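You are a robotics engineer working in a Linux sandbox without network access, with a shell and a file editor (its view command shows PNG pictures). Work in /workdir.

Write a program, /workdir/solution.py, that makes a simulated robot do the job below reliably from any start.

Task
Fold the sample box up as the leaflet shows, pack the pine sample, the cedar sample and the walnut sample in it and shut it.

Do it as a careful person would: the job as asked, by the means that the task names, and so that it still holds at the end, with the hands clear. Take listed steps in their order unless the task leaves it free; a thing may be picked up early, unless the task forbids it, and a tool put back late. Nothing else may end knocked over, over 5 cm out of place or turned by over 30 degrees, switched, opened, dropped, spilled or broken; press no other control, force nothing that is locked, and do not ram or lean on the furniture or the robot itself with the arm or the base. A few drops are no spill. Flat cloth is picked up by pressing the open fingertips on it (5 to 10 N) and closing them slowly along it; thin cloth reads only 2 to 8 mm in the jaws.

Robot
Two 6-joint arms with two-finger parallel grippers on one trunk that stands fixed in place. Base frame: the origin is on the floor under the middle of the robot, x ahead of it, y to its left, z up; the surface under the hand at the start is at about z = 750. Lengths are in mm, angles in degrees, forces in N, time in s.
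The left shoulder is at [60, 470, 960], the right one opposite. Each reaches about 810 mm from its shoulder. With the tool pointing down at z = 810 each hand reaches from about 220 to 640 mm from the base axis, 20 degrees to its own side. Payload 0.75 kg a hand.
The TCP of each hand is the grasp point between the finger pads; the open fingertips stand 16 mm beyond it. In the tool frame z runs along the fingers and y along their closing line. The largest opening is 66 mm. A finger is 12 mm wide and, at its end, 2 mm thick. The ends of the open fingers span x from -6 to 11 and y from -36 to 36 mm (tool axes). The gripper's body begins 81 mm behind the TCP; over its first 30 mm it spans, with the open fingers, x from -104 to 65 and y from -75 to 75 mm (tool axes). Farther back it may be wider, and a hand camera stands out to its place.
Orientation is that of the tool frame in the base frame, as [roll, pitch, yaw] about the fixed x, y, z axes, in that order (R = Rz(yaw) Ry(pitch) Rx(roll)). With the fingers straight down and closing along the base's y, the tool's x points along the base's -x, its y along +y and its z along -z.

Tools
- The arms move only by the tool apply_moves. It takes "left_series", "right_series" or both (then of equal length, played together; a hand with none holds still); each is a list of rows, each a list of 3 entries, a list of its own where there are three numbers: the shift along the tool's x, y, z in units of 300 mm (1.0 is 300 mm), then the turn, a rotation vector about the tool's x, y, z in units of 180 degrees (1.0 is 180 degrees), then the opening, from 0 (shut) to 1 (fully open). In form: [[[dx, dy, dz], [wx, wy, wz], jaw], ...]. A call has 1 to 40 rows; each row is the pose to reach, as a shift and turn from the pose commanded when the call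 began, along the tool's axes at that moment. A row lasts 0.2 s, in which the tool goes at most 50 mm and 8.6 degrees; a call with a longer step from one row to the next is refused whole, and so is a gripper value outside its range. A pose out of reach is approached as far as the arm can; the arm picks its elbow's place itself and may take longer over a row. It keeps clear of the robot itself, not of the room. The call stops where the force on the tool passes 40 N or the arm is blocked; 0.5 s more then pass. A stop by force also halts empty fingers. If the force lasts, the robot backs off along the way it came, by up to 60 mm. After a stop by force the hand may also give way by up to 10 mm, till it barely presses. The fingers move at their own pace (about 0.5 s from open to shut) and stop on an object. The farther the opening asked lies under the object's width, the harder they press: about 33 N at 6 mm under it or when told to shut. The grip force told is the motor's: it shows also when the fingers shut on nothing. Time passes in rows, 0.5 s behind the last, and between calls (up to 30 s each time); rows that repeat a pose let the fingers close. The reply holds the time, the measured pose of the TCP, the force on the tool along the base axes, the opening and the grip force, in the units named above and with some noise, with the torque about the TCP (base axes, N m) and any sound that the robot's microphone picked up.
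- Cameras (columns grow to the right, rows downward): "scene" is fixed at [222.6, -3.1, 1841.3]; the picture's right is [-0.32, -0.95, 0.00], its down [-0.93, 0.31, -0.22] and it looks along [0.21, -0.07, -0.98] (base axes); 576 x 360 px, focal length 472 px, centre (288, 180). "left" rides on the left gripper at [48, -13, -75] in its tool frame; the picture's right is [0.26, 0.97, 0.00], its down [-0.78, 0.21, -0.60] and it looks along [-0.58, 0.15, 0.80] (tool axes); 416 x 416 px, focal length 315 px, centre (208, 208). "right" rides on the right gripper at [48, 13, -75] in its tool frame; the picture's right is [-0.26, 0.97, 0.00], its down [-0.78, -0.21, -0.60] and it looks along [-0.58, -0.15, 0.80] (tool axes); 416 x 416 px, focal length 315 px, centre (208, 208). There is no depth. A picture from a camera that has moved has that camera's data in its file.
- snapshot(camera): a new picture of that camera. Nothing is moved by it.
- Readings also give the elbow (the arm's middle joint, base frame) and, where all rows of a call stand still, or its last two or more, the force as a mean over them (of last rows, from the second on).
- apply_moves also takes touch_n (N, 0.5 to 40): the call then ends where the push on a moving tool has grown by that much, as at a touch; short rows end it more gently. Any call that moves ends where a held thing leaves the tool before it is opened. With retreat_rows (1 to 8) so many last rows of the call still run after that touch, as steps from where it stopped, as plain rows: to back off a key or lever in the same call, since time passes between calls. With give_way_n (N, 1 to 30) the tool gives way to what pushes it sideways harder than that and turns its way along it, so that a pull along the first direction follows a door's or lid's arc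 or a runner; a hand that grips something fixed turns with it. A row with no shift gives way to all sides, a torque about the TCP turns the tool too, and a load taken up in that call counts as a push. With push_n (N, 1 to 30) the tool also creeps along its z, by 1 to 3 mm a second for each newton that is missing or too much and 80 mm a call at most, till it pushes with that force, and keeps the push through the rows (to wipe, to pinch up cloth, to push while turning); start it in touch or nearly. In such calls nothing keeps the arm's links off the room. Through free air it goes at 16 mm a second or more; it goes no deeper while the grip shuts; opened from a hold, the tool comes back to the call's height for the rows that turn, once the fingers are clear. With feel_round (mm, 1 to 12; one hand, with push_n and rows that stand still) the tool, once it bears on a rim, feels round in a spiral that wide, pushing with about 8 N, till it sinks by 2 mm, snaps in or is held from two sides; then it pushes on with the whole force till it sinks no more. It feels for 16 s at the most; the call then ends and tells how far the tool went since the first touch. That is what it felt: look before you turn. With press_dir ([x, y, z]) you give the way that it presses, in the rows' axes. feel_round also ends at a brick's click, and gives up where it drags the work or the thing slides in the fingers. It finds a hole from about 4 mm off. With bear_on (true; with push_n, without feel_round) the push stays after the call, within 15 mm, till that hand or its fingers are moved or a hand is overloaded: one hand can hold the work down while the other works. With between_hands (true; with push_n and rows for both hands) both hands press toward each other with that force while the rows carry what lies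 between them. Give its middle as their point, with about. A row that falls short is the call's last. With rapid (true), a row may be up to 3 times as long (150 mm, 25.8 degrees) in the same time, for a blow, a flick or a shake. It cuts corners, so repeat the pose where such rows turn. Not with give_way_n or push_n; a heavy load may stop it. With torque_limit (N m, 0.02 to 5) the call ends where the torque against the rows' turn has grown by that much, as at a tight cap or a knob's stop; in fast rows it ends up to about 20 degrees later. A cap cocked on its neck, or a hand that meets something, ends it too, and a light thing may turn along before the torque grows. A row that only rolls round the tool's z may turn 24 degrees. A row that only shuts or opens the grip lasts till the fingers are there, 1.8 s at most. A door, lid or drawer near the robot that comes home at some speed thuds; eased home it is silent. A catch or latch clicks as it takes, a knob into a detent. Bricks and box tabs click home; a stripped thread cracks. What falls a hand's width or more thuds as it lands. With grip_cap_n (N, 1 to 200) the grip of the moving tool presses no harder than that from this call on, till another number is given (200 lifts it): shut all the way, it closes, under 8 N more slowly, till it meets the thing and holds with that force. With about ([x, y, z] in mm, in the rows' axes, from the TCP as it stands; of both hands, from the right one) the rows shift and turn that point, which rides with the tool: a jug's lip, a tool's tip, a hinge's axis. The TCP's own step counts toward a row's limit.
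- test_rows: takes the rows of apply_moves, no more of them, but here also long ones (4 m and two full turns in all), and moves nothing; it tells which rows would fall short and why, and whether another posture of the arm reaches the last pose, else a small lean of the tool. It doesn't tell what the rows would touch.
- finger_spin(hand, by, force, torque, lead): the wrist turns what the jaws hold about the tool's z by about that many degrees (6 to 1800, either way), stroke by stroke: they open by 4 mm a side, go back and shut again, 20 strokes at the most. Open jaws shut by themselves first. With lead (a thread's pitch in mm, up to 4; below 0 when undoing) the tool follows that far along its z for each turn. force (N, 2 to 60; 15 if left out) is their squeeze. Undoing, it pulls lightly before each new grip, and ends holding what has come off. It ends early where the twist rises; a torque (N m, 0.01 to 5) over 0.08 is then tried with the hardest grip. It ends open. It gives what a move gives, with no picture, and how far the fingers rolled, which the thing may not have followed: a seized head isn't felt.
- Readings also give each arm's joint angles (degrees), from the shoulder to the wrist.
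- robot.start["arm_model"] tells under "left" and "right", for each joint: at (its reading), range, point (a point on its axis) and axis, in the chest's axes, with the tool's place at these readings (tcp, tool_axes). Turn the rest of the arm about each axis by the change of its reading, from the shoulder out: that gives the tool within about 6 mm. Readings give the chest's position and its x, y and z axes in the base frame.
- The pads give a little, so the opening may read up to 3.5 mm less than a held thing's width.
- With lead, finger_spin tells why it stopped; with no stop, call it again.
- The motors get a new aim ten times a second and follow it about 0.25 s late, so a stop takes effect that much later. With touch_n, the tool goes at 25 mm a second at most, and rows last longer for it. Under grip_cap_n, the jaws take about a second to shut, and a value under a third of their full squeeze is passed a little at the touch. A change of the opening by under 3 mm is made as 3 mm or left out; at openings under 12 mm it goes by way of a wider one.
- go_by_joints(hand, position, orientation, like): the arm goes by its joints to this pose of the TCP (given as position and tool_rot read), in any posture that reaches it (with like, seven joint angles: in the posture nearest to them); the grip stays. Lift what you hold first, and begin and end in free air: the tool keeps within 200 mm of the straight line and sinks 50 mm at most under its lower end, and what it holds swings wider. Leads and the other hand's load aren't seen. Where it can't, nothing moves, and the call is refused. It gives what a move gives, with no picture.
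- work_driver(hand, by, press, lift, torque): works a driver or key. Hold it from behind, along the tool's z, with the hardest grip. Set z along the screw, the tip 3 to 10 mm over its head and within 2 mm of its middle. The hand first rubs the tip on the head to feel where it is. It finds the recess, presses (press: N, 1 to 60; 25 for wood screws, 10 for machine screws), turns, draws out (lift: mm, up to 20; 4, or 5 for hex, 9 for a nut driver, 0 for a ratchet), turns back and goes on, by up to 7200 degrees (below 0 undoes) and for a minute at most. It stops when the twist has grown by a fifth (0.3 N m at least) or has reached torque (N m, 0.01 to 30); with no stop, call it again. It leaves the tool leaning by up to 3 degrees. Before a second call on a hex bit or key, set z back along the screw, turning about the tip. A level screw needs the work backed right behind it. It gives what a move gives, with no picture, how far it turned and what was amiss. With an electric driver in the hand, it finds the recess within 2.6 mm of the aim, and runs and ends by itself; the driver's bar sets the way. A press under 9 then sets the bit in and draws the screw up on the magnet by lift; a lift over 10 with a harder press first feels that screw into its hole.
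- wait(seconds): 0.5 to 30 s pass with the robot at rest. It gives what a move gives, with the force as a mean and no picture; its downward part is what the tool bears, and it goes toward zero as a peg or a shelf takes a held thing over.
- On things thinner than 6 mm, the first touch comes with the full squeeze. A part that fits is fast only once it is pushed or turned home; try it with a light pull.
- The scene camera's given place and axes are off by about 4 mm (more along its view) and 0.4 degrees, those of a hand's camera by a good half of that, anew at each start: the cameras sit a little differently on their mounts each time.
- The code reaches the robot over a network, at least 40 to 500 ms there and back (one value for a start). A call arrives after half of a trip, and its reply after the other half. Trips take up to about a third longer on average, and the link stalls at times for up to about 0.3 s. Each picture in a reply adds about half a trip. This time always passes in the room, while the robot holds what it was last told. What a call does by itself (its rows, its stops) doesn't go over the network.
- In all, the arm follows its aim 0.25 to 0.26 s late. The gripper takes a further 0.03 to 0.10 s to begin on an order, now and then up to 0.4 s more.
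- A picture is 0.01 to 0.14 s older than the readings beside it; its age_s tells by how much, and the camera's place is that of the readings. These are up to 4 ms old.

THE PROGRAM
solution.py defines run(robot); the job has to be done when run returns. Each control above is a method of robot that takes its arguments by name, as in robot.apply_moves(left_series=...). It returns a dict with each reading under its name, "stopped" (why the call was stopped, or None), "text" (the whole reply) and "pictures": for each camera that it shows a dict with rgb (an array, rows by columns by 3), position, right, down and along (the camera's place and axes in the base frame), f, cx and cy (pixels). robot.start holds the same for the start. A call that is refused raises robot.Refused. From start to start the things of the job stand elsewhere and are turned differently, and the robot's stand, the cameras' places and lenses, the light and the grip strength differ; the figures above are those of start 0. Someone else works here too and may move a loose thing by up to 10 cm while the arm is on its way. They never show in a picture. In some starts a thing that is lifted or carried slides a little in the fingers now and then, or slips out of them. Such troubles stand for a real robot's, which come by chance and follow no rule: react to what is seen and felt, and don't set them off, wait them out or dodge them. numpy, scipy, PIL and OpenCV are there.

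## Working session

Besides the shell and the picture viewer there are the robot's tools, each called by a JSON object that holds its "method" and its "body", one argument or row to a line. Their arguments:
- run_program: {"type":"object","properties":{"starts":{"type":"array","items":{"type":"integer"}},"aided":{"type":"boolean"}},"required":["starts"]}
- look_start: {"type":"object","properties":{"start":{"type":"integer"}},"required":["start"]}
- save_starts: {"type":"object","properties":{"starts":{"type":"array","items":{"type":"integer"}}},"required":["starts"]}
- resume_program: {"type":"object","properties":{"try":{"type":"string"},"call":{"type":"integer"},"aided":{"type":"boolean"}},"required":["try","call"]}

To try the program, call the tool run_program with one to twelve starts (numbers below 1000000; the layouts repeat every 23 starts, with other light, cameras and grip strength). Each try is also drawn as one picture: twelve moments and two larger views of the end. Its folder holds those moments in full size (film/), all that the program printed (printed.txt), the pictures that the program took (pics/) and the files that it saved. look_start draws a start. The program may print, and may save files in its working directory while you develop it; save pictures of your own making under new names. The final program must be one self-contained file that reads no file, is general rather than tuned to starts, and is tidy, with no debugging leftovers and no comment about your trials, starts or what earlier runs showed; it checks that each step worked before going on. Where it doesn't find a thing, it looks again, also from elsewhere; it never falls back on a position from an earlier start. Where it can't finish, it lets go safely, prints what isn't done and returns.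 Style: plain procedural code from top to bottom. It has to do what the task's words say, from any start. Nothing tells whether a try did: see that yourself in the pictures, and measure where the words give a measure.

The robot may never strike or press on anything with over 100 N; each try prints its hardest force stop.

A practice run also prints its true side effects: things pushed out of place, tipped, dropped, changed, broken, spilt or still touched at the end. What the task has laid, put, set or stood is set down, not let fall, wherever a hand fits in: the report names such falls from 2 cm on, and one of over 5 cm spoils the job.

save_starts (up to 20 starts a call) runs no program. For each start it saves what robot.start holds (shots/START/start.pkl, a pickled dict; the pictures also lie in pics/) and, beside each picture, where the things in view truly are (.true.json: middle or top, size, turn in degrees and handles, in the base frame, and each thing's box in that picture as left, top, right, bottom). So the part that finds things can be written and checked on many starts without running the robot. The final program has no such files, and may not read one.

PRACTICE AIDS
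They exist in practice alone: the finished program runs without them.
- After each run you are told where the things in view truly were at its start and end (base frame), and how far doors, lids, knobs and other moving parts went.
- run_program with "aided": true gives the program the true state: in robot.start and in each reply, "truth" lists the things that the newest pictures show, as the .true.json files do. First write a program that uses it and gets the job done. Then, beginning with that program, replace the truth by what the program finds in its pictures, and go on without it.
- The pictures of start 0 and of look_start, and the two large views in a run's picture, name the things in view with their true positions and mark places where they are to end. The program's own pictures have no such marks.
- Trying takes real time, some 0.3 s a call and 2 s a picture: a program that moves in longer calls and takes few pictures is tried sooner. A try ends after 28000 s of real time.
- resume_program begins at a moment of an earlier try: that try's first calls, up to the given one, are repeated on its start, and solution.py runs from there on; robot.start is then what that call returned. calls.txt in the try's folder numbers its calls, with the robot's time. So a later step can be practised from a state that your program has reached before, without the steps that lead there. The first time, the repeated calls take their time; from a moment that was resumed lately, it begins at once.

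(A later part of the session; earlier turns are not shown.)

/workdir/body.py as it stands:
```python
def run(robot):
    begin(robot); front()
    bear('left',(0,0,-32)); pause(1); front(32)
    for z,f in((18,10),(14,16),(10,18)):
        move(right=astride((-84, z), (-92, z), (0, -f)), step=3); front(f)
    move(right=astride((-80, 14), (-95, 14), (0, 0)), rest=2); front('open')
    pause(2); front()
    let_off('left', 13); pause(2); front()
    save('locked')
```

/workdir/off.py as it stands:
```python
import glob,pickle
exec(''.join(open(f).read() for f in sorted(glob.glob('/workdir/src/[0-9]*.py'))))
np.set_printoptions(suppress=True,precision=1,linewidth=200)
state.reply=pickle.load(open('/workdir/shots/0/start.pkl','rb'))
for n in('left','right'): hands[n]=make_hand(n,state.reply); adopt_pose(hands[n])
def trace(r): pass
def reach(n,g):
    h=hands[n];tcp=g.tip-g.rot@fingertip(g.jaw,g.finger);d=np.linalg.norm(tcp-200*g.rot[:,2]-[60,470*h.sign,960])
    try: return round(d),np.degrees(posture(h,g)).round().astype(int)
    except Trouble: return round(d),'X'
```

```bash
cd /workdir && ls -la && wc -l src/*.py body.py sim.py
```

```text
total 140
drwxr-xr-x  8 agent agent  4096 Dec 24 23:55 .
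drwxr-xr-x 22 root  root   4096 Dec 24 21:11 ..
-rw-r--r--  1 agent agent   367 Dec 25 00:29 body.py
-rw-r--r--  1 agent agent  1135 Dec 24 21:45 kin.py
-rw-r--r--  1 agent agent  6182 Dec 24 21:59 lib0.py
-rw-r--r--  1 agent agent   277 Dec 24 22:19 mk.py
-rw-r--r--  1 agent agent   628 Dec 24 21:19 mont.py
-rw-r--r--  1 agent agent   569 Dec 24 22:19 off.py
-rwxr-xr-x  1 agent agent    81 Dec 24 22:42 p.sh
drwxr-xr-x  2 agent agent  4096 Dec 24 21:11 pics
-rw-r--r--  1 agent agent   675 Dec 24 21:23 rect.py
drwxr-xr-x 48 agent agent  4096 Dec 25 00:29 runs
drwxr-xr-x 25 agent agent  4096 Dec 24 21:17 shots
-rw-r--r--  1 agent agent   324 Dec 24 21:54 showlog.py
-rw-r--r--  1 agent agent  3591 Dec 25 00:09 sim.py
-rw-r--r--  1 agent agent 48396 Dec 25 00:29 solution.py
drwxr-xr-x  2 agent agent  4096 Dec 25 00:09 src
drwxr-xr-x  3 agent agent  4096 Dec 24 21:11 start0
drwxr-xr-x  2 agent agent  4096 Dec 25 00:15 tmp
-rw-r--r--  1 agent agent  4305 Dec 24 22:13 vis.py
  282 src/10_arm.py
   32 src/15_box.py
  162 src/20_see.py
   54 src/30_cal.py
  202 src/40_fold.py
   56 src/dev.py
    9 body.py
   55 sim.py
  852 total
```

```bash
cd /workdir && cat src/10_arm.py src/15_box.py
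```

```text
"""Folds the sample box, packs the three wood samples in it and shuts it."""
import re
from types import SimpleNamespace

import cv2
import numpy as np
from scipy import ndimage
from scipy.optimize import least_squares
from scipy.spatial.transform import Rotation

TABLE = 750.0
JOINTS = [0, 1, 3, 4, 5, 6]                              # the readings that belong to real joints
SPRING = np.array([82.0, 250, 220, 30, 70, 21])          # N m / rad
LAG = np.radians([0.25, 0.68, 0.5, 0.2, 0.17, 0.4])      # by which friction keeps each joint behind
SAG = np.radians([0.0, 0.16, 0.13, 0.0, 0.0, 0.0])       # per N m of the arm's own weight
OPENING = 66.0

state = SimpleNamespace(robot=None, reply=None, box=np.array([430.0, 20.0, 0.0]), carrying=False)
hands = {}


class Trouble(Exception):
    """A step did not work."""


# ---------------------------------------------------------------- geometry

def turn(axis, degrees):
    """Rotation matrix about 'x', 'y' or 'z'."""
    return Rotation.from_euler(axis, degrees, degrees=True).as_matrix()


def spin(vector):
    """Rotation matrix of a rotation vector."""
    return cv2.Rodrigues(np.asarray(vector, float))[0]


def rotvec(matrix):
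    return Rotation.from_matrix(matrix).as_rotvec()


def lean(toward, tilt, heading):
    """Tool axes: fingers down, tipped toward an azimuth, with the hand camera looking along the heading."""
    return turn('z', toward) @ turn('y', -tilt) @ turn('z', heading - toward) @ np.diag([-1.0, 1, -1])


def box_frame(box=None):
    x, y, yaw = state.box if box is None else box
    return np.array([x, y, TABLE]), turn('z', yaw)


# ---------------------------------------------------------------- arm model

def forward(hand, q):
    """TCP, tool axes, Jacobian and joint points for the joint angles q."""
    rot, shift, axes, points = np.eye(3), np.zeros(3), [], []
    for axis, point, angle in zip(hand.axes, hand.points, q - hand.zero):
        axes.append(rot @ axis)
        points.append(rot @ point + shift)
        joint = spin(axis * angle)
        shift = shift + rot @ (point - joint @ point)
        rot = rot @ joint
    axes, points, tcp = np.array(axes), np.array(points), rot @ hand.tcp + shift
    return tcp, rot @ hand.tool, np.vstack([np.cross(axes, tcp - points).T, axes.T]), points


def inverse(hand, tcp, rot, q):
    """Joint angles for a tool pose, found from q on, and what is left of the distance."""
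    weight = np.array([1, 1, 1, 200, 200, 200.0])
    for _ in range(60):
        p, r, jacobian, _ = forward(hand, q)
        miss = np.r_[tcp - p, rotvec(rot @ r.T)] * weight
        if np.linalg.norm(miss) < 0.02:
            break
        jacobian = jacobian * weight[:, None]
        step = np.linalg.solve(jacobian.T @ jacobian + 4 * np.eye(6), jacobian.T @ miss)
        q = q + step * min(1, 0.3 / np.abs(step).max())
    return q, np.linalg.norm(miss)


def own_weight(hand, q):
    """Torque of the arm's weight at each joint, in N m."""
    tcp, rot, jacobian, p = forward(hand, q)
    torque = np.zeros(6)
    for centre, mass, last in ((0.4 * p[1] + 0.6 * p[2], 0.8, 1), (0.6 * p[2] + 0.4 * p[4], 0.35, 2),
                               (0.15 * p[2] + 0.85 * p[4], 0.4, 3), (tcp - 125 * rot[:, 2], 0.8, 5)):
        moments = np.cross(centre - p[:last + 1], [0, 0, -9.81e-3 * mass])
        torque[:last + 1] += (moments * jacobian[3:, :last + 1].T).sum(1)
    return torque


def make_hand(name, start):
    model, chest = start['arm_model'][name], np.array([0, 0, 960.0])
    axes = np.array(model['axis'])[JOINTS]
    u, _, v = np.linalg.svd(np.array(model['tool_axes']).T)
    return SimpleNamespace(
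        name=name, sign=1 if name == 'left' else -1, zero=np.radians(model['at'])[JOINTS],
        axes=axes / np.linalg.norm(axes, axis=1)[:, None], points=np.array(model['point'])[JOINTS] + chest,
        tcp=np.array(model['tcp']) + chest, tool=u @ v, limits=np.radians(model['range'])[JOINTS],
        offset=np.zeros(6), mount=np.zeros(6), bias=np.zeros(6), drag=np.zeros(6), order=None, aim=None)


def read_pose(hand):
    rot = Rotation.from_euler('xyz', state.reply[hand.name + '_tool_rot'], degrees=True).as_matrix()
    return np.array(state.reply[hand.name + '_position'], float), rot


def read_joints(hand):
    return inverse(hand, *read_pose(hand), np.radians(state.reply[hand.name + '_joint angles'])[JOINTS])[0]


def fingertip(jaw, finger):
    """The end of a finger in tool axes; finger is -1 or 1, or 0 for the point between the two."""
    return np.array([2.8, finger * jaw * OPENING / 2, 16.0])


def tip_now(hand, finger=0):
    """Where a fingertip truly is, in the box's frame."""
    tcp, rot, _, _ = forward(hand, read_joints(hand) + hand.offset)
    origin, axes = box_frame()
    return (tcp + rot @ fingertip(state.reply[hand.name + '_width'] / OPENING, finger) - origin) @ axes


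# ---------------------------------------------------------------- motion

def room_aim(tip, rot, jaw=0.0, finger=0, push=(0, 0, 0), shut=False):
    """A place for a fingertip, with the force that it is to exert there, in the robot's base frame.

    With shut, the jaws are told to close fully, and jaw is the opening at which the work will stop them.
    """
    return SimpleNamespace(tip=np.array(tip, float), rot=rot, jaw=jaw, finger=finger, push=np.array(push, float),
                           shut=shut)


def aim(tip, rot, jaw=0.0, finger=0, push=(0, 0, 0), shut=False, box=None):
    """The same, given in the box's frame."""
    origin, axes = box_frame(box)
    return room_aim(origin + axes @ tip, axes @ rot, jaw, finger, axes @ push, shut)


def tip_of(goal, finger):
    return goal.tip + goal.rot @ (fingertip(goal.jaw, finger) - fingertip(goal.jaw, goal.finger))


def between(a, b, share):
    start = tip_of(a, b.finger)
    return room_aim(start + (b.tip - start) * share, a.rot @ spin(rotvec(a.rot.T @ b.rot) * share),
                    a.jaw + (b.jaw - a.jaw) * share, b.finger, a.push + (b.push - a.push) * share, b.shut)


def joints_for(hand, goal, q):
    """The joint readings at which the hand truly is at the goal."""
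    q, miss = inverse(hand, goal.tip - goal.rot @ fingertip(goal.jaw, goal.finger), goal.rot, q + hand.offset)
    if miss > 1:
        raise Trouble('a pose is out of the %s arm\'s reach' % hand.name)
    return q - hand.offset


def order_for(hand, goal, q):
    """The pose to command so that the soft arm, against its weight and friction, rests at q and pushes as asked."""
    jacobian = forward(hand, q)[2]
    lever = goal.rot @ fingertip(goal.jaw, goal.finger)
    torque = (jacobian[:3].T @ goal.push + jacobian[3:].T @ np.cross(lever, goal.push)) / 1000
    return forward(hand, q + torque / SPRING - SAG * own_weight(hand, q) + LAG * hand.drag + hand.bias)[:2]


def adopt_aim(hand):
    """Takes the measured pose as the aim from which the next move begins."""
    tcp, rot, _, _ = forward(hand, read_joints(hand) + hand.offset)
    old = hand.aim or room_aim(tcp, rot, 1.0)
    hand.aim = room_aim(tcp + rot @ fingertip(old.jaw, 0), rot, old.jaw, 0, old.push, old.shut)


def adopt_pose(hand):
    """Takes the measured pose as the commanded one, as the robot does after a stop."""
    adopt_aim(hand)
    hand.order, hand.aim.push = read_pose(hand), np.zeros(3)


def move(step=30.0, swing=6.5, rest=0, left=None, right=None, **options):
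    """Takes one or both hands through their aims, by at most step mm and swing degrees a row."""
    paths = {name: list(path) if isinstance(path, (list, tuple)) else [path]
             for name, path in (('left', left), ('right', right)) if path is not None}
    goals = {name: [hands[name].aim] for name in paths}
    for i in range(max(len(path) for path in paths.values())):
        legs = {name: (goals[name][-1], path[min(i, len(path) - 1)]) for name, path in paths.items()}
        count = max(max(np.linalg.norm(b.tip - tip_of(a, b.finger)) / step, np.linalg.norm(b.push - a.push) / 6,
                        np.degrees(np.linalg.norm(rotvec(a.rot.T @ b.rot))) / swing, 1) for a, b in legs.values())
        count = int(np.ceil(count - 1e-6))
        for name, (a, b) in legs.items():
            goals[name] += [between(a, b, k / count) for k in range(1, count + 1)]
    rows = {}
    for name in paths:
        hand, q = hands[name], read_joints(hands[name])
        rows[name] = []
        for goal in goals[name][1:] + goals[name][-1:] * rest:
            q, before = joints_for(hand, goal, q), q
            hand.drag = np.clip(hand.drag + (q - before) / np.radians(0.15), -1, 1)
            rows[name].append((order_for(hand, goal, q), goal))
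    send(rows, **options)


def send(rows, **options):
    """Plays rows of (commanded pose, aim), 40 to a call. Card that slides out between the fingers doesn't end them."""
    while any(rows.values()):
        series = {}
        for name, part in rows.items():
            p0, r0 = hands[name].order
            series[name + '_series'] = [[list((p - p0) @ r0 / 300), list(rotvec(r0.T @ r) / np.pi),
                                         0.0 if goal.shut else float(goal.jaw)] for (p, r), goal in part[:40]]
        try:
            state.reply = state.robot.apply_moves(**series, **options, **({'rapid': True} if too_long(series) else {}))
        except state.robot.Refused as refusal:
            raise Trouble('a move was refused: %s' % refusal)
        for name, part in rows.items():
            hands[name].order, hands[name].aim = part[:40][-1]
        trace(rows)
        stop, played = state.reply['stopped'], 40
        if stop and 'left the tool' in stop and not state.carrying:
            count = max(len(part) for part in rows.values())
            played = min(int(re.search(r'row (\d+)', state.reply['text']).group(1)), count - 1)
            for name, hand in hands.items():
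                rows.setdefault(name, [(hand.order, hand.aim)] * count)
                hand.order = read_pose(hand)
        elif stop:
            for hand in hands.values():
                adopt_pose(hand)
            raise Trouble('a move was stopped: %s' % stop)
        for name in rows:
            if name + ' hand out of reach' in state.reply['text']:
                adopt_pose(hands[name])
                raise Trouble('the %s hand fell short of a pose' % name)
        rows = {name: part[played:] for name, part in rows.items()}


def too_long(series):
    for rows in series.values():
        shifts = np.diff([[0, 0, 0]] + [row[0] for row in rows], axis=0) * 300
        turns = Rotation.from_rotvec(np.array([[0, 0, 0]] + [row[1] for row in rows]) * np.pi)
        if np.linalg.norm(shifts, axis=1).max() > 49 or np.degrees((turns[:-1].inv() * turns[1:]).magnitude()).max() > 8.5:
            return True
    return False


def settle(*names, within=1.5, tries=4):
    """In free air, corrects the hands until their fingertips are where they were aimed."""
    for _ in range(tries):
        todo = {}
        for name in names:
            hand, q = hands[name], read_joints(hands[name])
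            miss = joints_for(hand, hand.aim, q) - q
            if np.linalg.norm(forward(hand, q)[2][:3] @ miss) > within:
                hand.bias += miss * np.where(miss * hand.drag > 0, 0.9, 0.3)
                todo[name] = hand.aim
        if not todo:
            break
        move(**todo)


def posture(hand, goal):
    """The joint readings for a goal with the elbow up and the wrist unwound."""
    facing = np.arctan2(hand.sign * 470 - goal.tip[1], goal.tip[0] - 60) * hand.sign
    heading = np.arctan2(-goal.rot[1, 0], -goal.rot[0, 0])
    roll = (heading * hand.sign + facing + np.pi) % (2 * np.pi) - np.pi
    return joints_for(hand, goal, np.array([facing, 0.4, 1.5, 0, 1.2, roll]))


def travel(name, goal):
    """Goes by the joints, through free air; this also tells the program which pose is commanded."""
    hand = hands[name]
    q = posture(hand, goal)
    hand.drag = np.sign(q - read_joints(hand))
    tcp, rot = order_for(hand, goal, q)
    try:
        state.reply = state.robot.go_by_joints(
            hand=name, position=list(tcp), orientation=list(Rotation.from_matrix(rot).as_euler('xyz', degrees=True)),
            like=list(np.degrees(np.insert(q, 2, 0))))
    except state.robot.Refused as refusal:
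        raise Trouble('a move was refused: %s' % refusal)
    hand.order, hand.aim = (tcp, rot), goal
    trace({name: 0})



# ---------------------------------------------------------------- the box

# panel: (the panel that it hangs on, the direction in which it lies when flat, how far out its crease runs)
PANELS = {
    'far side': ('floor', 0, 86.5), 'near side': ('floor', 180, 86.5),
    'far front ear': ('far side', -90, 88), 'near front ear': ('near side', -90, 88),
    'far back ear': ('far side', 90, 88), 'near back ear': ('near side', 90, 88),
    'front wall': ('floor', -90, 91.5), 'wall top': ('front wall', -90, 142.6), 'inner wall': ('wall top', -90, 149.5),
    'back wall': ('floor', 90, 91.5), 'lid': ('back wall', 90, 142.6), 'flap': ('lid', 90, 316),
    'far wing': ('lid', 0, 81.6), 'near wing': ('lid', 180, 81.6)}
folds = dict.fromkeys(PANELS, 0.0)


def panel_frame(panel, angles=None):
    """The shift and turn that take a panel's points from the flat blank to their place in the box's frame."""
    if panel == 'floor':
        return np.zeros(3), np.eye(3)
    angles = folds if angles is None else angles
    parent, outward, distance = PANELS[panel]
    out = turn('z', outward)[:, 0]
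    hinge, fold = out * distance + [0, 0, 1.5], spin(np.cross(out, [0, 0, 1]) * np.radians(angles[panel]))
    origin, axes = panel_frame(parent, angles)
    return origin + axes @ (hinge - fold @ hinge), axes @ fold


def on_panel(panel, point, angle=None):
    """Where a point of the flat blank is; angle, a number for this panel or a dict for several, overrides the folds."""
    changes = angle if isinstance(angle, dict) else {} if angle is None else {panel: angle}
    origin, axes = panel_frame(panel, {**folds, **changes})
    return origin + np.asarray(point, float) @ axes.T
```

```bash
cd /workdir && cat src/40_fold.py src/dev.py body.py
```

```text
# ---------------------------------------------------------------- folding

def raised(goal, height):
    """The same aim higher up, without its push."""
    return room_aim(goal.tip + [0, 0, height], goal.rot, goal.jaw, goal.finger, shut=goal.shut)


def ray(angle):
    """Unit vectors along and across a direction in a plane."""
    along = np.array([np.cos(np.radians(angle)), np.sin(np.radians(angle))])
    return along, np.array([-along[1], along[0]])


def pause(seconds):
    state.reply = state.robot.wait(seconds=seconds)


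def hold_down(name, spot, force=14):
    """Sets a hand's shut fingers on the box's floor and presses it to the table."""
    goal = aim((*spot, 5), lean(-90, 24, -90) if name == 'left' else lean(82, 35, 82), push=(0, 0, -6))
    move(**{name: raised(goal, 95)})
    move(**{name: [raised(goal, 10), goal]}, step=20)
    bear(name, (0, 0, -force))


def bear(name, push):
    """Makes a hand that is in touch with the box push with this force from where it is."""
    hand = hands[name]
    hand.drag[:] = 0
    adopt_aim(hand)
    move(**{name: room_aim(hand.aim.tip, hand.aim.rot, hand.aim.jaw, 0, box_frame()[1] @ push, hand.aim.shut)})


def let_off(name, height=90):
    """Takes the push off a hand and lifts it straight up from where it is."""
    hand = hands[name]
    adopt_aim(hand)
    move(**{name: [raised(hand.aim, 1), raised(hand.aim, 12), raised(hand.aim, height)]})


def rim_aim(name, crease, outward, rot):
    """For a panel that lies flat: makes aims for the outer finger by its distance out from the crease and height."""
    axes = turn('z', outward)
    finger = 1 if rot[:, 1] @ axes[:, 0] > 0 else -1
    corner = 4.7 * abs(rot[2, 0])

    def at(out, z, push=(0, 0), jaw=1.0):
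        return aim([*crease, 0] + axes @ [out, 0, z + corner], rot, jaw, finger, axes @ [push[0], 0, push[1]])

    def where():
        out, _, z = (tip_now(hands[name], finger) - [*crease, 0]) @ axes
        return np.array([out, z - corner])
    return at, where


def prise(name, at, where, length, push, lift, top):
    """Lifts a panel that lies flat by the friction on its edge, so that it stays a little off the table."""
    def on_edge(angle):
        along, across = ray(angle)
        return at(*(along * length - across * 2), -push * along + across * lift * min(1, angle / 33))

    move(**{name: at(length + 8, 85)})
    move(**{name: [at(length + 8, 10), at(length + 8, 0, (0, -4))]}, step=20)
    move(**{name: [at(length, 0, (-4, -4)), at(length, 0, (-push, -3))]}, step=4, rest=1)
    move(**{name: [on_edge(angle) for angle in np.linspace(5, top, 9)]}, rest=15)
    print('rim', where(), np.hypot(*where()))
    move(**{name: [at(*(ray(top * 0.7)[0] * length), (-4, 0)), at(length + 3, 20), at(length + 9, 12)]}, step=8)


def fold_side(side):
    """Raises the far (1) or near (-1) side and folds it over so far that it springs back to upright."""
    line, tilt = (5, 31) if side == 1 else (-25, 12)
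    crease, outward = (86.5 * side, line), 90 - 90 * side
    at, where = rim_aim('left', crease, outward, turn('y', 13 * side) @ lean(-90, tilt, -90))
    over = rim_aim('left', crease, outward, turn('y', 10 * side) @ lean(-90, 33, -90))[0]

    def behind(angle):
        along, across = ray(angle)
        place = [0, 1.5] - across * 1.5 + (along * 51 - ray(76)[0] * 10 if angle < 76 else along * 41)
        return (at if angle < 85 else over)(*place, ray(max(150, 90 + angle))[0] * 3,
                  np.interp(angle, [50, 110], [1, 0.55]))

    move(left=aim((140 * side, 130, 110), lean(-90, tilt - 5, -90), 1))
    hold_down('right', (-40 * side, line))
    bear('right', (5 * side, 0, -24))
    prise('left', at, where, 51, 13, 7, 38)
    truth()
    move(left=[at(59, 0, (0, -2)), at(49, 0, (-3, -1))], step=6)
    angle = 144
    move(left=[behind(a) for a in np.linspace(16, angle, 18)])
    for _ in range(4):
        out, z = where()
        reached = np.degrees(np.arctan2(z - 1.5, out) + 1.5 / np.hypot(out, z))
        print('angle', angle, reached)
        if reached > 141:
            break
        angle += min(145 - reached, 8)
        move(left=behind(angle))
    pause(7)
    move(left=[over(-20, 38, jaw=0.55), over(-5, 44, jaw=0.55), over(12, 46, jaw=0.55), at(14, 90, jaw=0.55)], step=12)
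    move(left=aim((100 * side, 130, 110), lean(-90, tilt - 5, -90), 1))
    let_off('right')
    truth()


def fold_ear(side, end):
    """Pushes a back (1) or front (-1) ear in, low down and so far that it springs back to square."""
    name = 'left' if end == 1 else 'right'
    wall = 'far side' if side == 1 else 'near side'
    ear = wall[:-4] + ('back ear' if end == 1 else 'front ear')
    tilt = {(1, 1): 22, (-1, 1): 5, (1, -1): 30, (-1, -1): 15}[side, end]
    rot = lean(-90 * end, tilt, -90 * end)
    outer = 1 if rot[0, 1] * side > 0 else -1

    def behind(angle, gap):
        rolled = turn('y', side * np.interp(angle, [50, 120], [14, -5])) @ rot
        place = on_panel(ear, (np.interp(angle, [45, 110], [99, 116]) * side, 130 * end, -gap), angle)
        return aim(place, rolled, np.interp(angle, [100, 135], [0.8, 0]), outer)

    move(**{name: raised(behind(folds[ear], 14), 70)})
    move(**{name: behind(folds[ear], 14)}, step=20)
    move(**{name: [behind(a, np.interp(a, [0, 90], [0, 5])) for a in np.linspace(folds[ear], 158, 15)]})
    pause(7)
    truth()
    away = aim(on_panel(ear, (116 * side, 130 * end, -10), 75), rot)
    move(**{name: [behind(140, 5), aim(on_panel(ear, (116 * side, 130 * end, -6), 110), rot), away, raised(away, 60)]}, step=15)
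    folds[ear] = 90
    truth()


def right_side(side):
    """Pushes a side, which the folding of its ears has made lean out, upright again."""
    rot = lean(75, 33, 85) if side == 1 else lean(110, 15, 90)
    outer = 1 if rot[0, 1] * side > 0 else -1

    def at(x, z):
        return aim((x * side, -60, z), rot, 0.8, outer)

    move(right=[at(116, 80), at(116, 36), at(86 + side, 36)], step=20)
    pause(3)
    truth()
    move(right=[at(108, 36), at(108, 80)], step=15)
    truth()


def astride(inside, outside, push=(0, 0)):
    """The right hand's aim with one fingertip inside the front wall and one outside, each given as (y, z)."""
    span = np.subtract(inside, outside)
    rot = lean(90, np.degrees(np.arctan2(span[1], span[0])), 0)
    return aim((0, *inside), rot, min(1, np.hypot(*span) / OPENING), 1, (0, *push))


def raise_front():
    """Takes the inner wall by its faces, and lifts the front wall by it."""
    at, where = rim_aim('right', (0, -146), -90, lean(90, 16, 0))
    prise('right', at, where, 52, 10, 5, 60)
    truth()

    def under(wall, bend, jaw, lift=0, shut=False):
        angles = {'front wall': wall, 'wall top': bend / 2, 'inner wall': bend / 2}
        push = lift * np.array([0, *ray(90 - wall)[0]])
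        return aim(on_panel('inner wall', (0, -165, 0), angles), lean(90, max(15, 90 - wall - bend), 0), jaw, -1, push, shut)

    rot = lean(90, 35, 0)
    move(right=[aim((0, -210, 7), rot, 0.7, -1), aim((0, -170, 8), rot, 0.7, -1), under(0, 55, 0.7)], step=10); truth()
    move(right=under(0, 55, 0.3)); 
    move(right=under(0, 55, 0.045, shut=True), rest=2); truth()
    move(right=[under(a, min(55, 75 - a), 0.045, 4, True) for a in range(5, 46, 5)]); truth()
    move(right=under(45, 30, 0.6, 2), rest=1)
    move(right=[under(a, 30, 1, 2) for a in (55, 65, 75)] + [under(86, 30, 1, 1), under(88, 55, 1, 1)], step=8); truth()
    pause(5)
    move(right=[under(70, 40, 1), aim((0, -135, 75), lean(90, 15, 0), 1, -1), aim((0, -135, 125), lean(90, 15, 0), 1, -1)], step=15); truth()
    save('wall')


def roll_front():
    """Rolls the inner wall over the ears."""
    rot = lean(90, 25, 0)
    move(right=[aim((0, y, z), rot, 1, 1) for y, z in ((-172, 125), (-172, 70))])
    state.verbose=True
    move(right=[aim((0, y, z), rot, 1, 1, (0, 1, -1)) for y, z in ((-138, 62), (-118, 69), (-100, 74), (-86, 75), (-74, 72))], step=8); truth()
    move(right=[aim((0, y, z), rot, 1, 1, (0, 0, -3)) for y, z in ((-67, 64), (-63, 54))], step=6); truth()
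    move(right=[astride((-61, 44), (-104, 24), (0, -4)), astride((-63, 31), (-97, 20), (-1, -5)),
                astride((-70, 22), (-95, 19), (0, -5))], step=6); truth()
    save('rolled')


def lock_front():
    """Presses the roll down while the other hand pinches it, till the tabs click into the floor."""
    top = aim((-68, -86, 56), lean(-5, 42, -90), push=(0, 0, -4))
    let_off('left', 75)
    move(left=[aim((-70, 30, 80), lean(0, 28, -90)), aim((-72, -40, 68), top.rot), raised(top, 10)]); settle('left')
    move(left=top, step=4); truth()
    bear('left', (0, 0, -12)); truth()
    move(right=astride((-80, 18), (-94, 18), (0, -3)), rest=2); truth()
    move(right=astride((-84, 18), (-92, 18), (0, -3)), rest=2); truth()
    bear('left', (0, 0, -22)); truth()
    save('locked')
    let_off('left', 13); move(left=aim((-72, -30, 70), top.rot))
    move(right=astride((-60, 18), (-110, 18), (0, 0))); pause(2); truth()

import pickle, os
np.set_printoptions(suppress=True,precision=1,linewidth=200)
state.calls=0; state.verbose=True
def trace(rows):
    r=state.reply
    extra=[l for l in r['text'].split('\n') if not l.startswith(('t:','left_','right_','chest','left joints','right joints','stops so'))]
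    if not(state.verbose or extra): return
    o,ax=box_frame()
    for n in rows:
        h=hands[n];t=tip_now(h,h.aim.finger);R=forward(h,read_joints(h)+h.offset)[1]
        print('#%d %s %.0f'%(state.calls,n[0],r['t']),'tip',t,'e',t-(h.aim.tip-o)@ax,'r%.1f'%np.degrees(np.linalg.norm(rotvec(R@h.aim.rot.T))),'F',np.round(np.array(r[n+'_force'])@ax).astype(int),'w%.1f/%.0f'%(r[n+'_width'],r[n+'_finger_force']),*extra)
class Wrap:
    def __init__(s,r): s.r=r; s.Refused=r.Refused; s.start=r.start
    def __getattr__(s,k):
        def f(**kw):
            state.calls+=1; return getattr(s.r,k)(**kw)
        return f
def things(r):
    t=r.get('truth',[]); t=t['things'] if isinstance(t,dict) else t
    return {x['name'].replace('sample box ',''):x for x in t}
def truth(*cams):
    T={}
    for c in cams or('scene',): T.update(things(state.robot.snapshot(camera=c)))
    b=T.get('sample box',{})
    new={''.join(w[0] for w in k.split()):round(v['now']) for k,v in T.items() if 'now' in v}
    old=state.__dict__.setdefault('told',{})
    ch={k:v for k,v in sorted(new.items()) if abs(v-old.get(k,0))>=2}; old.update(ch)
    print('  T',*[int(c) for c in b.get('centre',[])],b.get('yaw'),b.get('tilt'),' '.join('%s=%d'%kv for kv in ch.items()))
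    return T
def save(tag):
    pickle.dump(({k:v for k,v in vars(state).items() if k not in('robot','reply')}|{'folds':folds},hands),open('state_%s.pkl'%tag,'wb')); print('SAVED',tag,'call',state.calls)
def begin(robot):
    state.robot=Wrap(robot); state.reply=robot.start
    if SAVED:
        s,h=pickle.loads(SAVED); vars(state).update(s); hands.update(h); state.verbose=True; folds.update(s.get('folds',{}))
        for x in hands.values(): vars(x.aim).setdefault('shut',False)
        if 'left_position' not in state.reply: state.reply=state.robot.wait(seconds=.5)
    else:
        for n in('left','right'): hands[n]=make_hand(n,robot.start); adopt_pose(hands[n])
NAMES={k:k.replace('far','right').replace('near','left').replace('wing','lid wing').replace('flap','lid flap') for k in PANELS}
def true_folds(*cams):
    T={}
    for c in cams or('scene',): T.update(things(state.robot.snapshot(camera=c)))
    return {k:T[v]['now'] for k,v in NAMES.items() if v in T}
def true_box():
    b=things(state.robot.snapshot(camera='scene'))['sample box']; return np.array([*b['centre'][:2],b['yaw']])
def anchor(): state.anchor=state.box-true_box()
def cheat():
    state.box=true_box()+state.anchor; folds.update(true_folds())
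def keep(tag,*names):
    vs=[take_view(n) for n in names]; T=true_folds('scene',*names)
    pickle.dump((vs,state.box,true_box()+state.anchor,{**folds,**T},hands),open('view_%s.pkl'%tag,'wb'))
def front(tag=''):
    f=true_folds(); a={k:f.get(k,np.nan) for k in('front wall','wall top','inner wall')}
    print('  ',tag,*a.values(),'sides',f.get('near side'),f.get('far side'),'tab',on_panel('inner wall',(0,-201,1.5),a)[1:] if np.isfinite(list(a.values())).all() else '')
def run(robot):
    begin(robot); front()
    bear('left',(0,0,-32)); pause(1); front(32)
    for z,f in((18,10),(14,16),(10,18)):
        move(right=astride((-84, z), (-92, z), (0, -f)), step=3); front(f)
    move(right=astride((-80, 14), (-95, 14), (0, 0)), rest=2); front('open')
    pause(2); front()
    let_off('left', 13); pause(2); front()
    save('locked')
```

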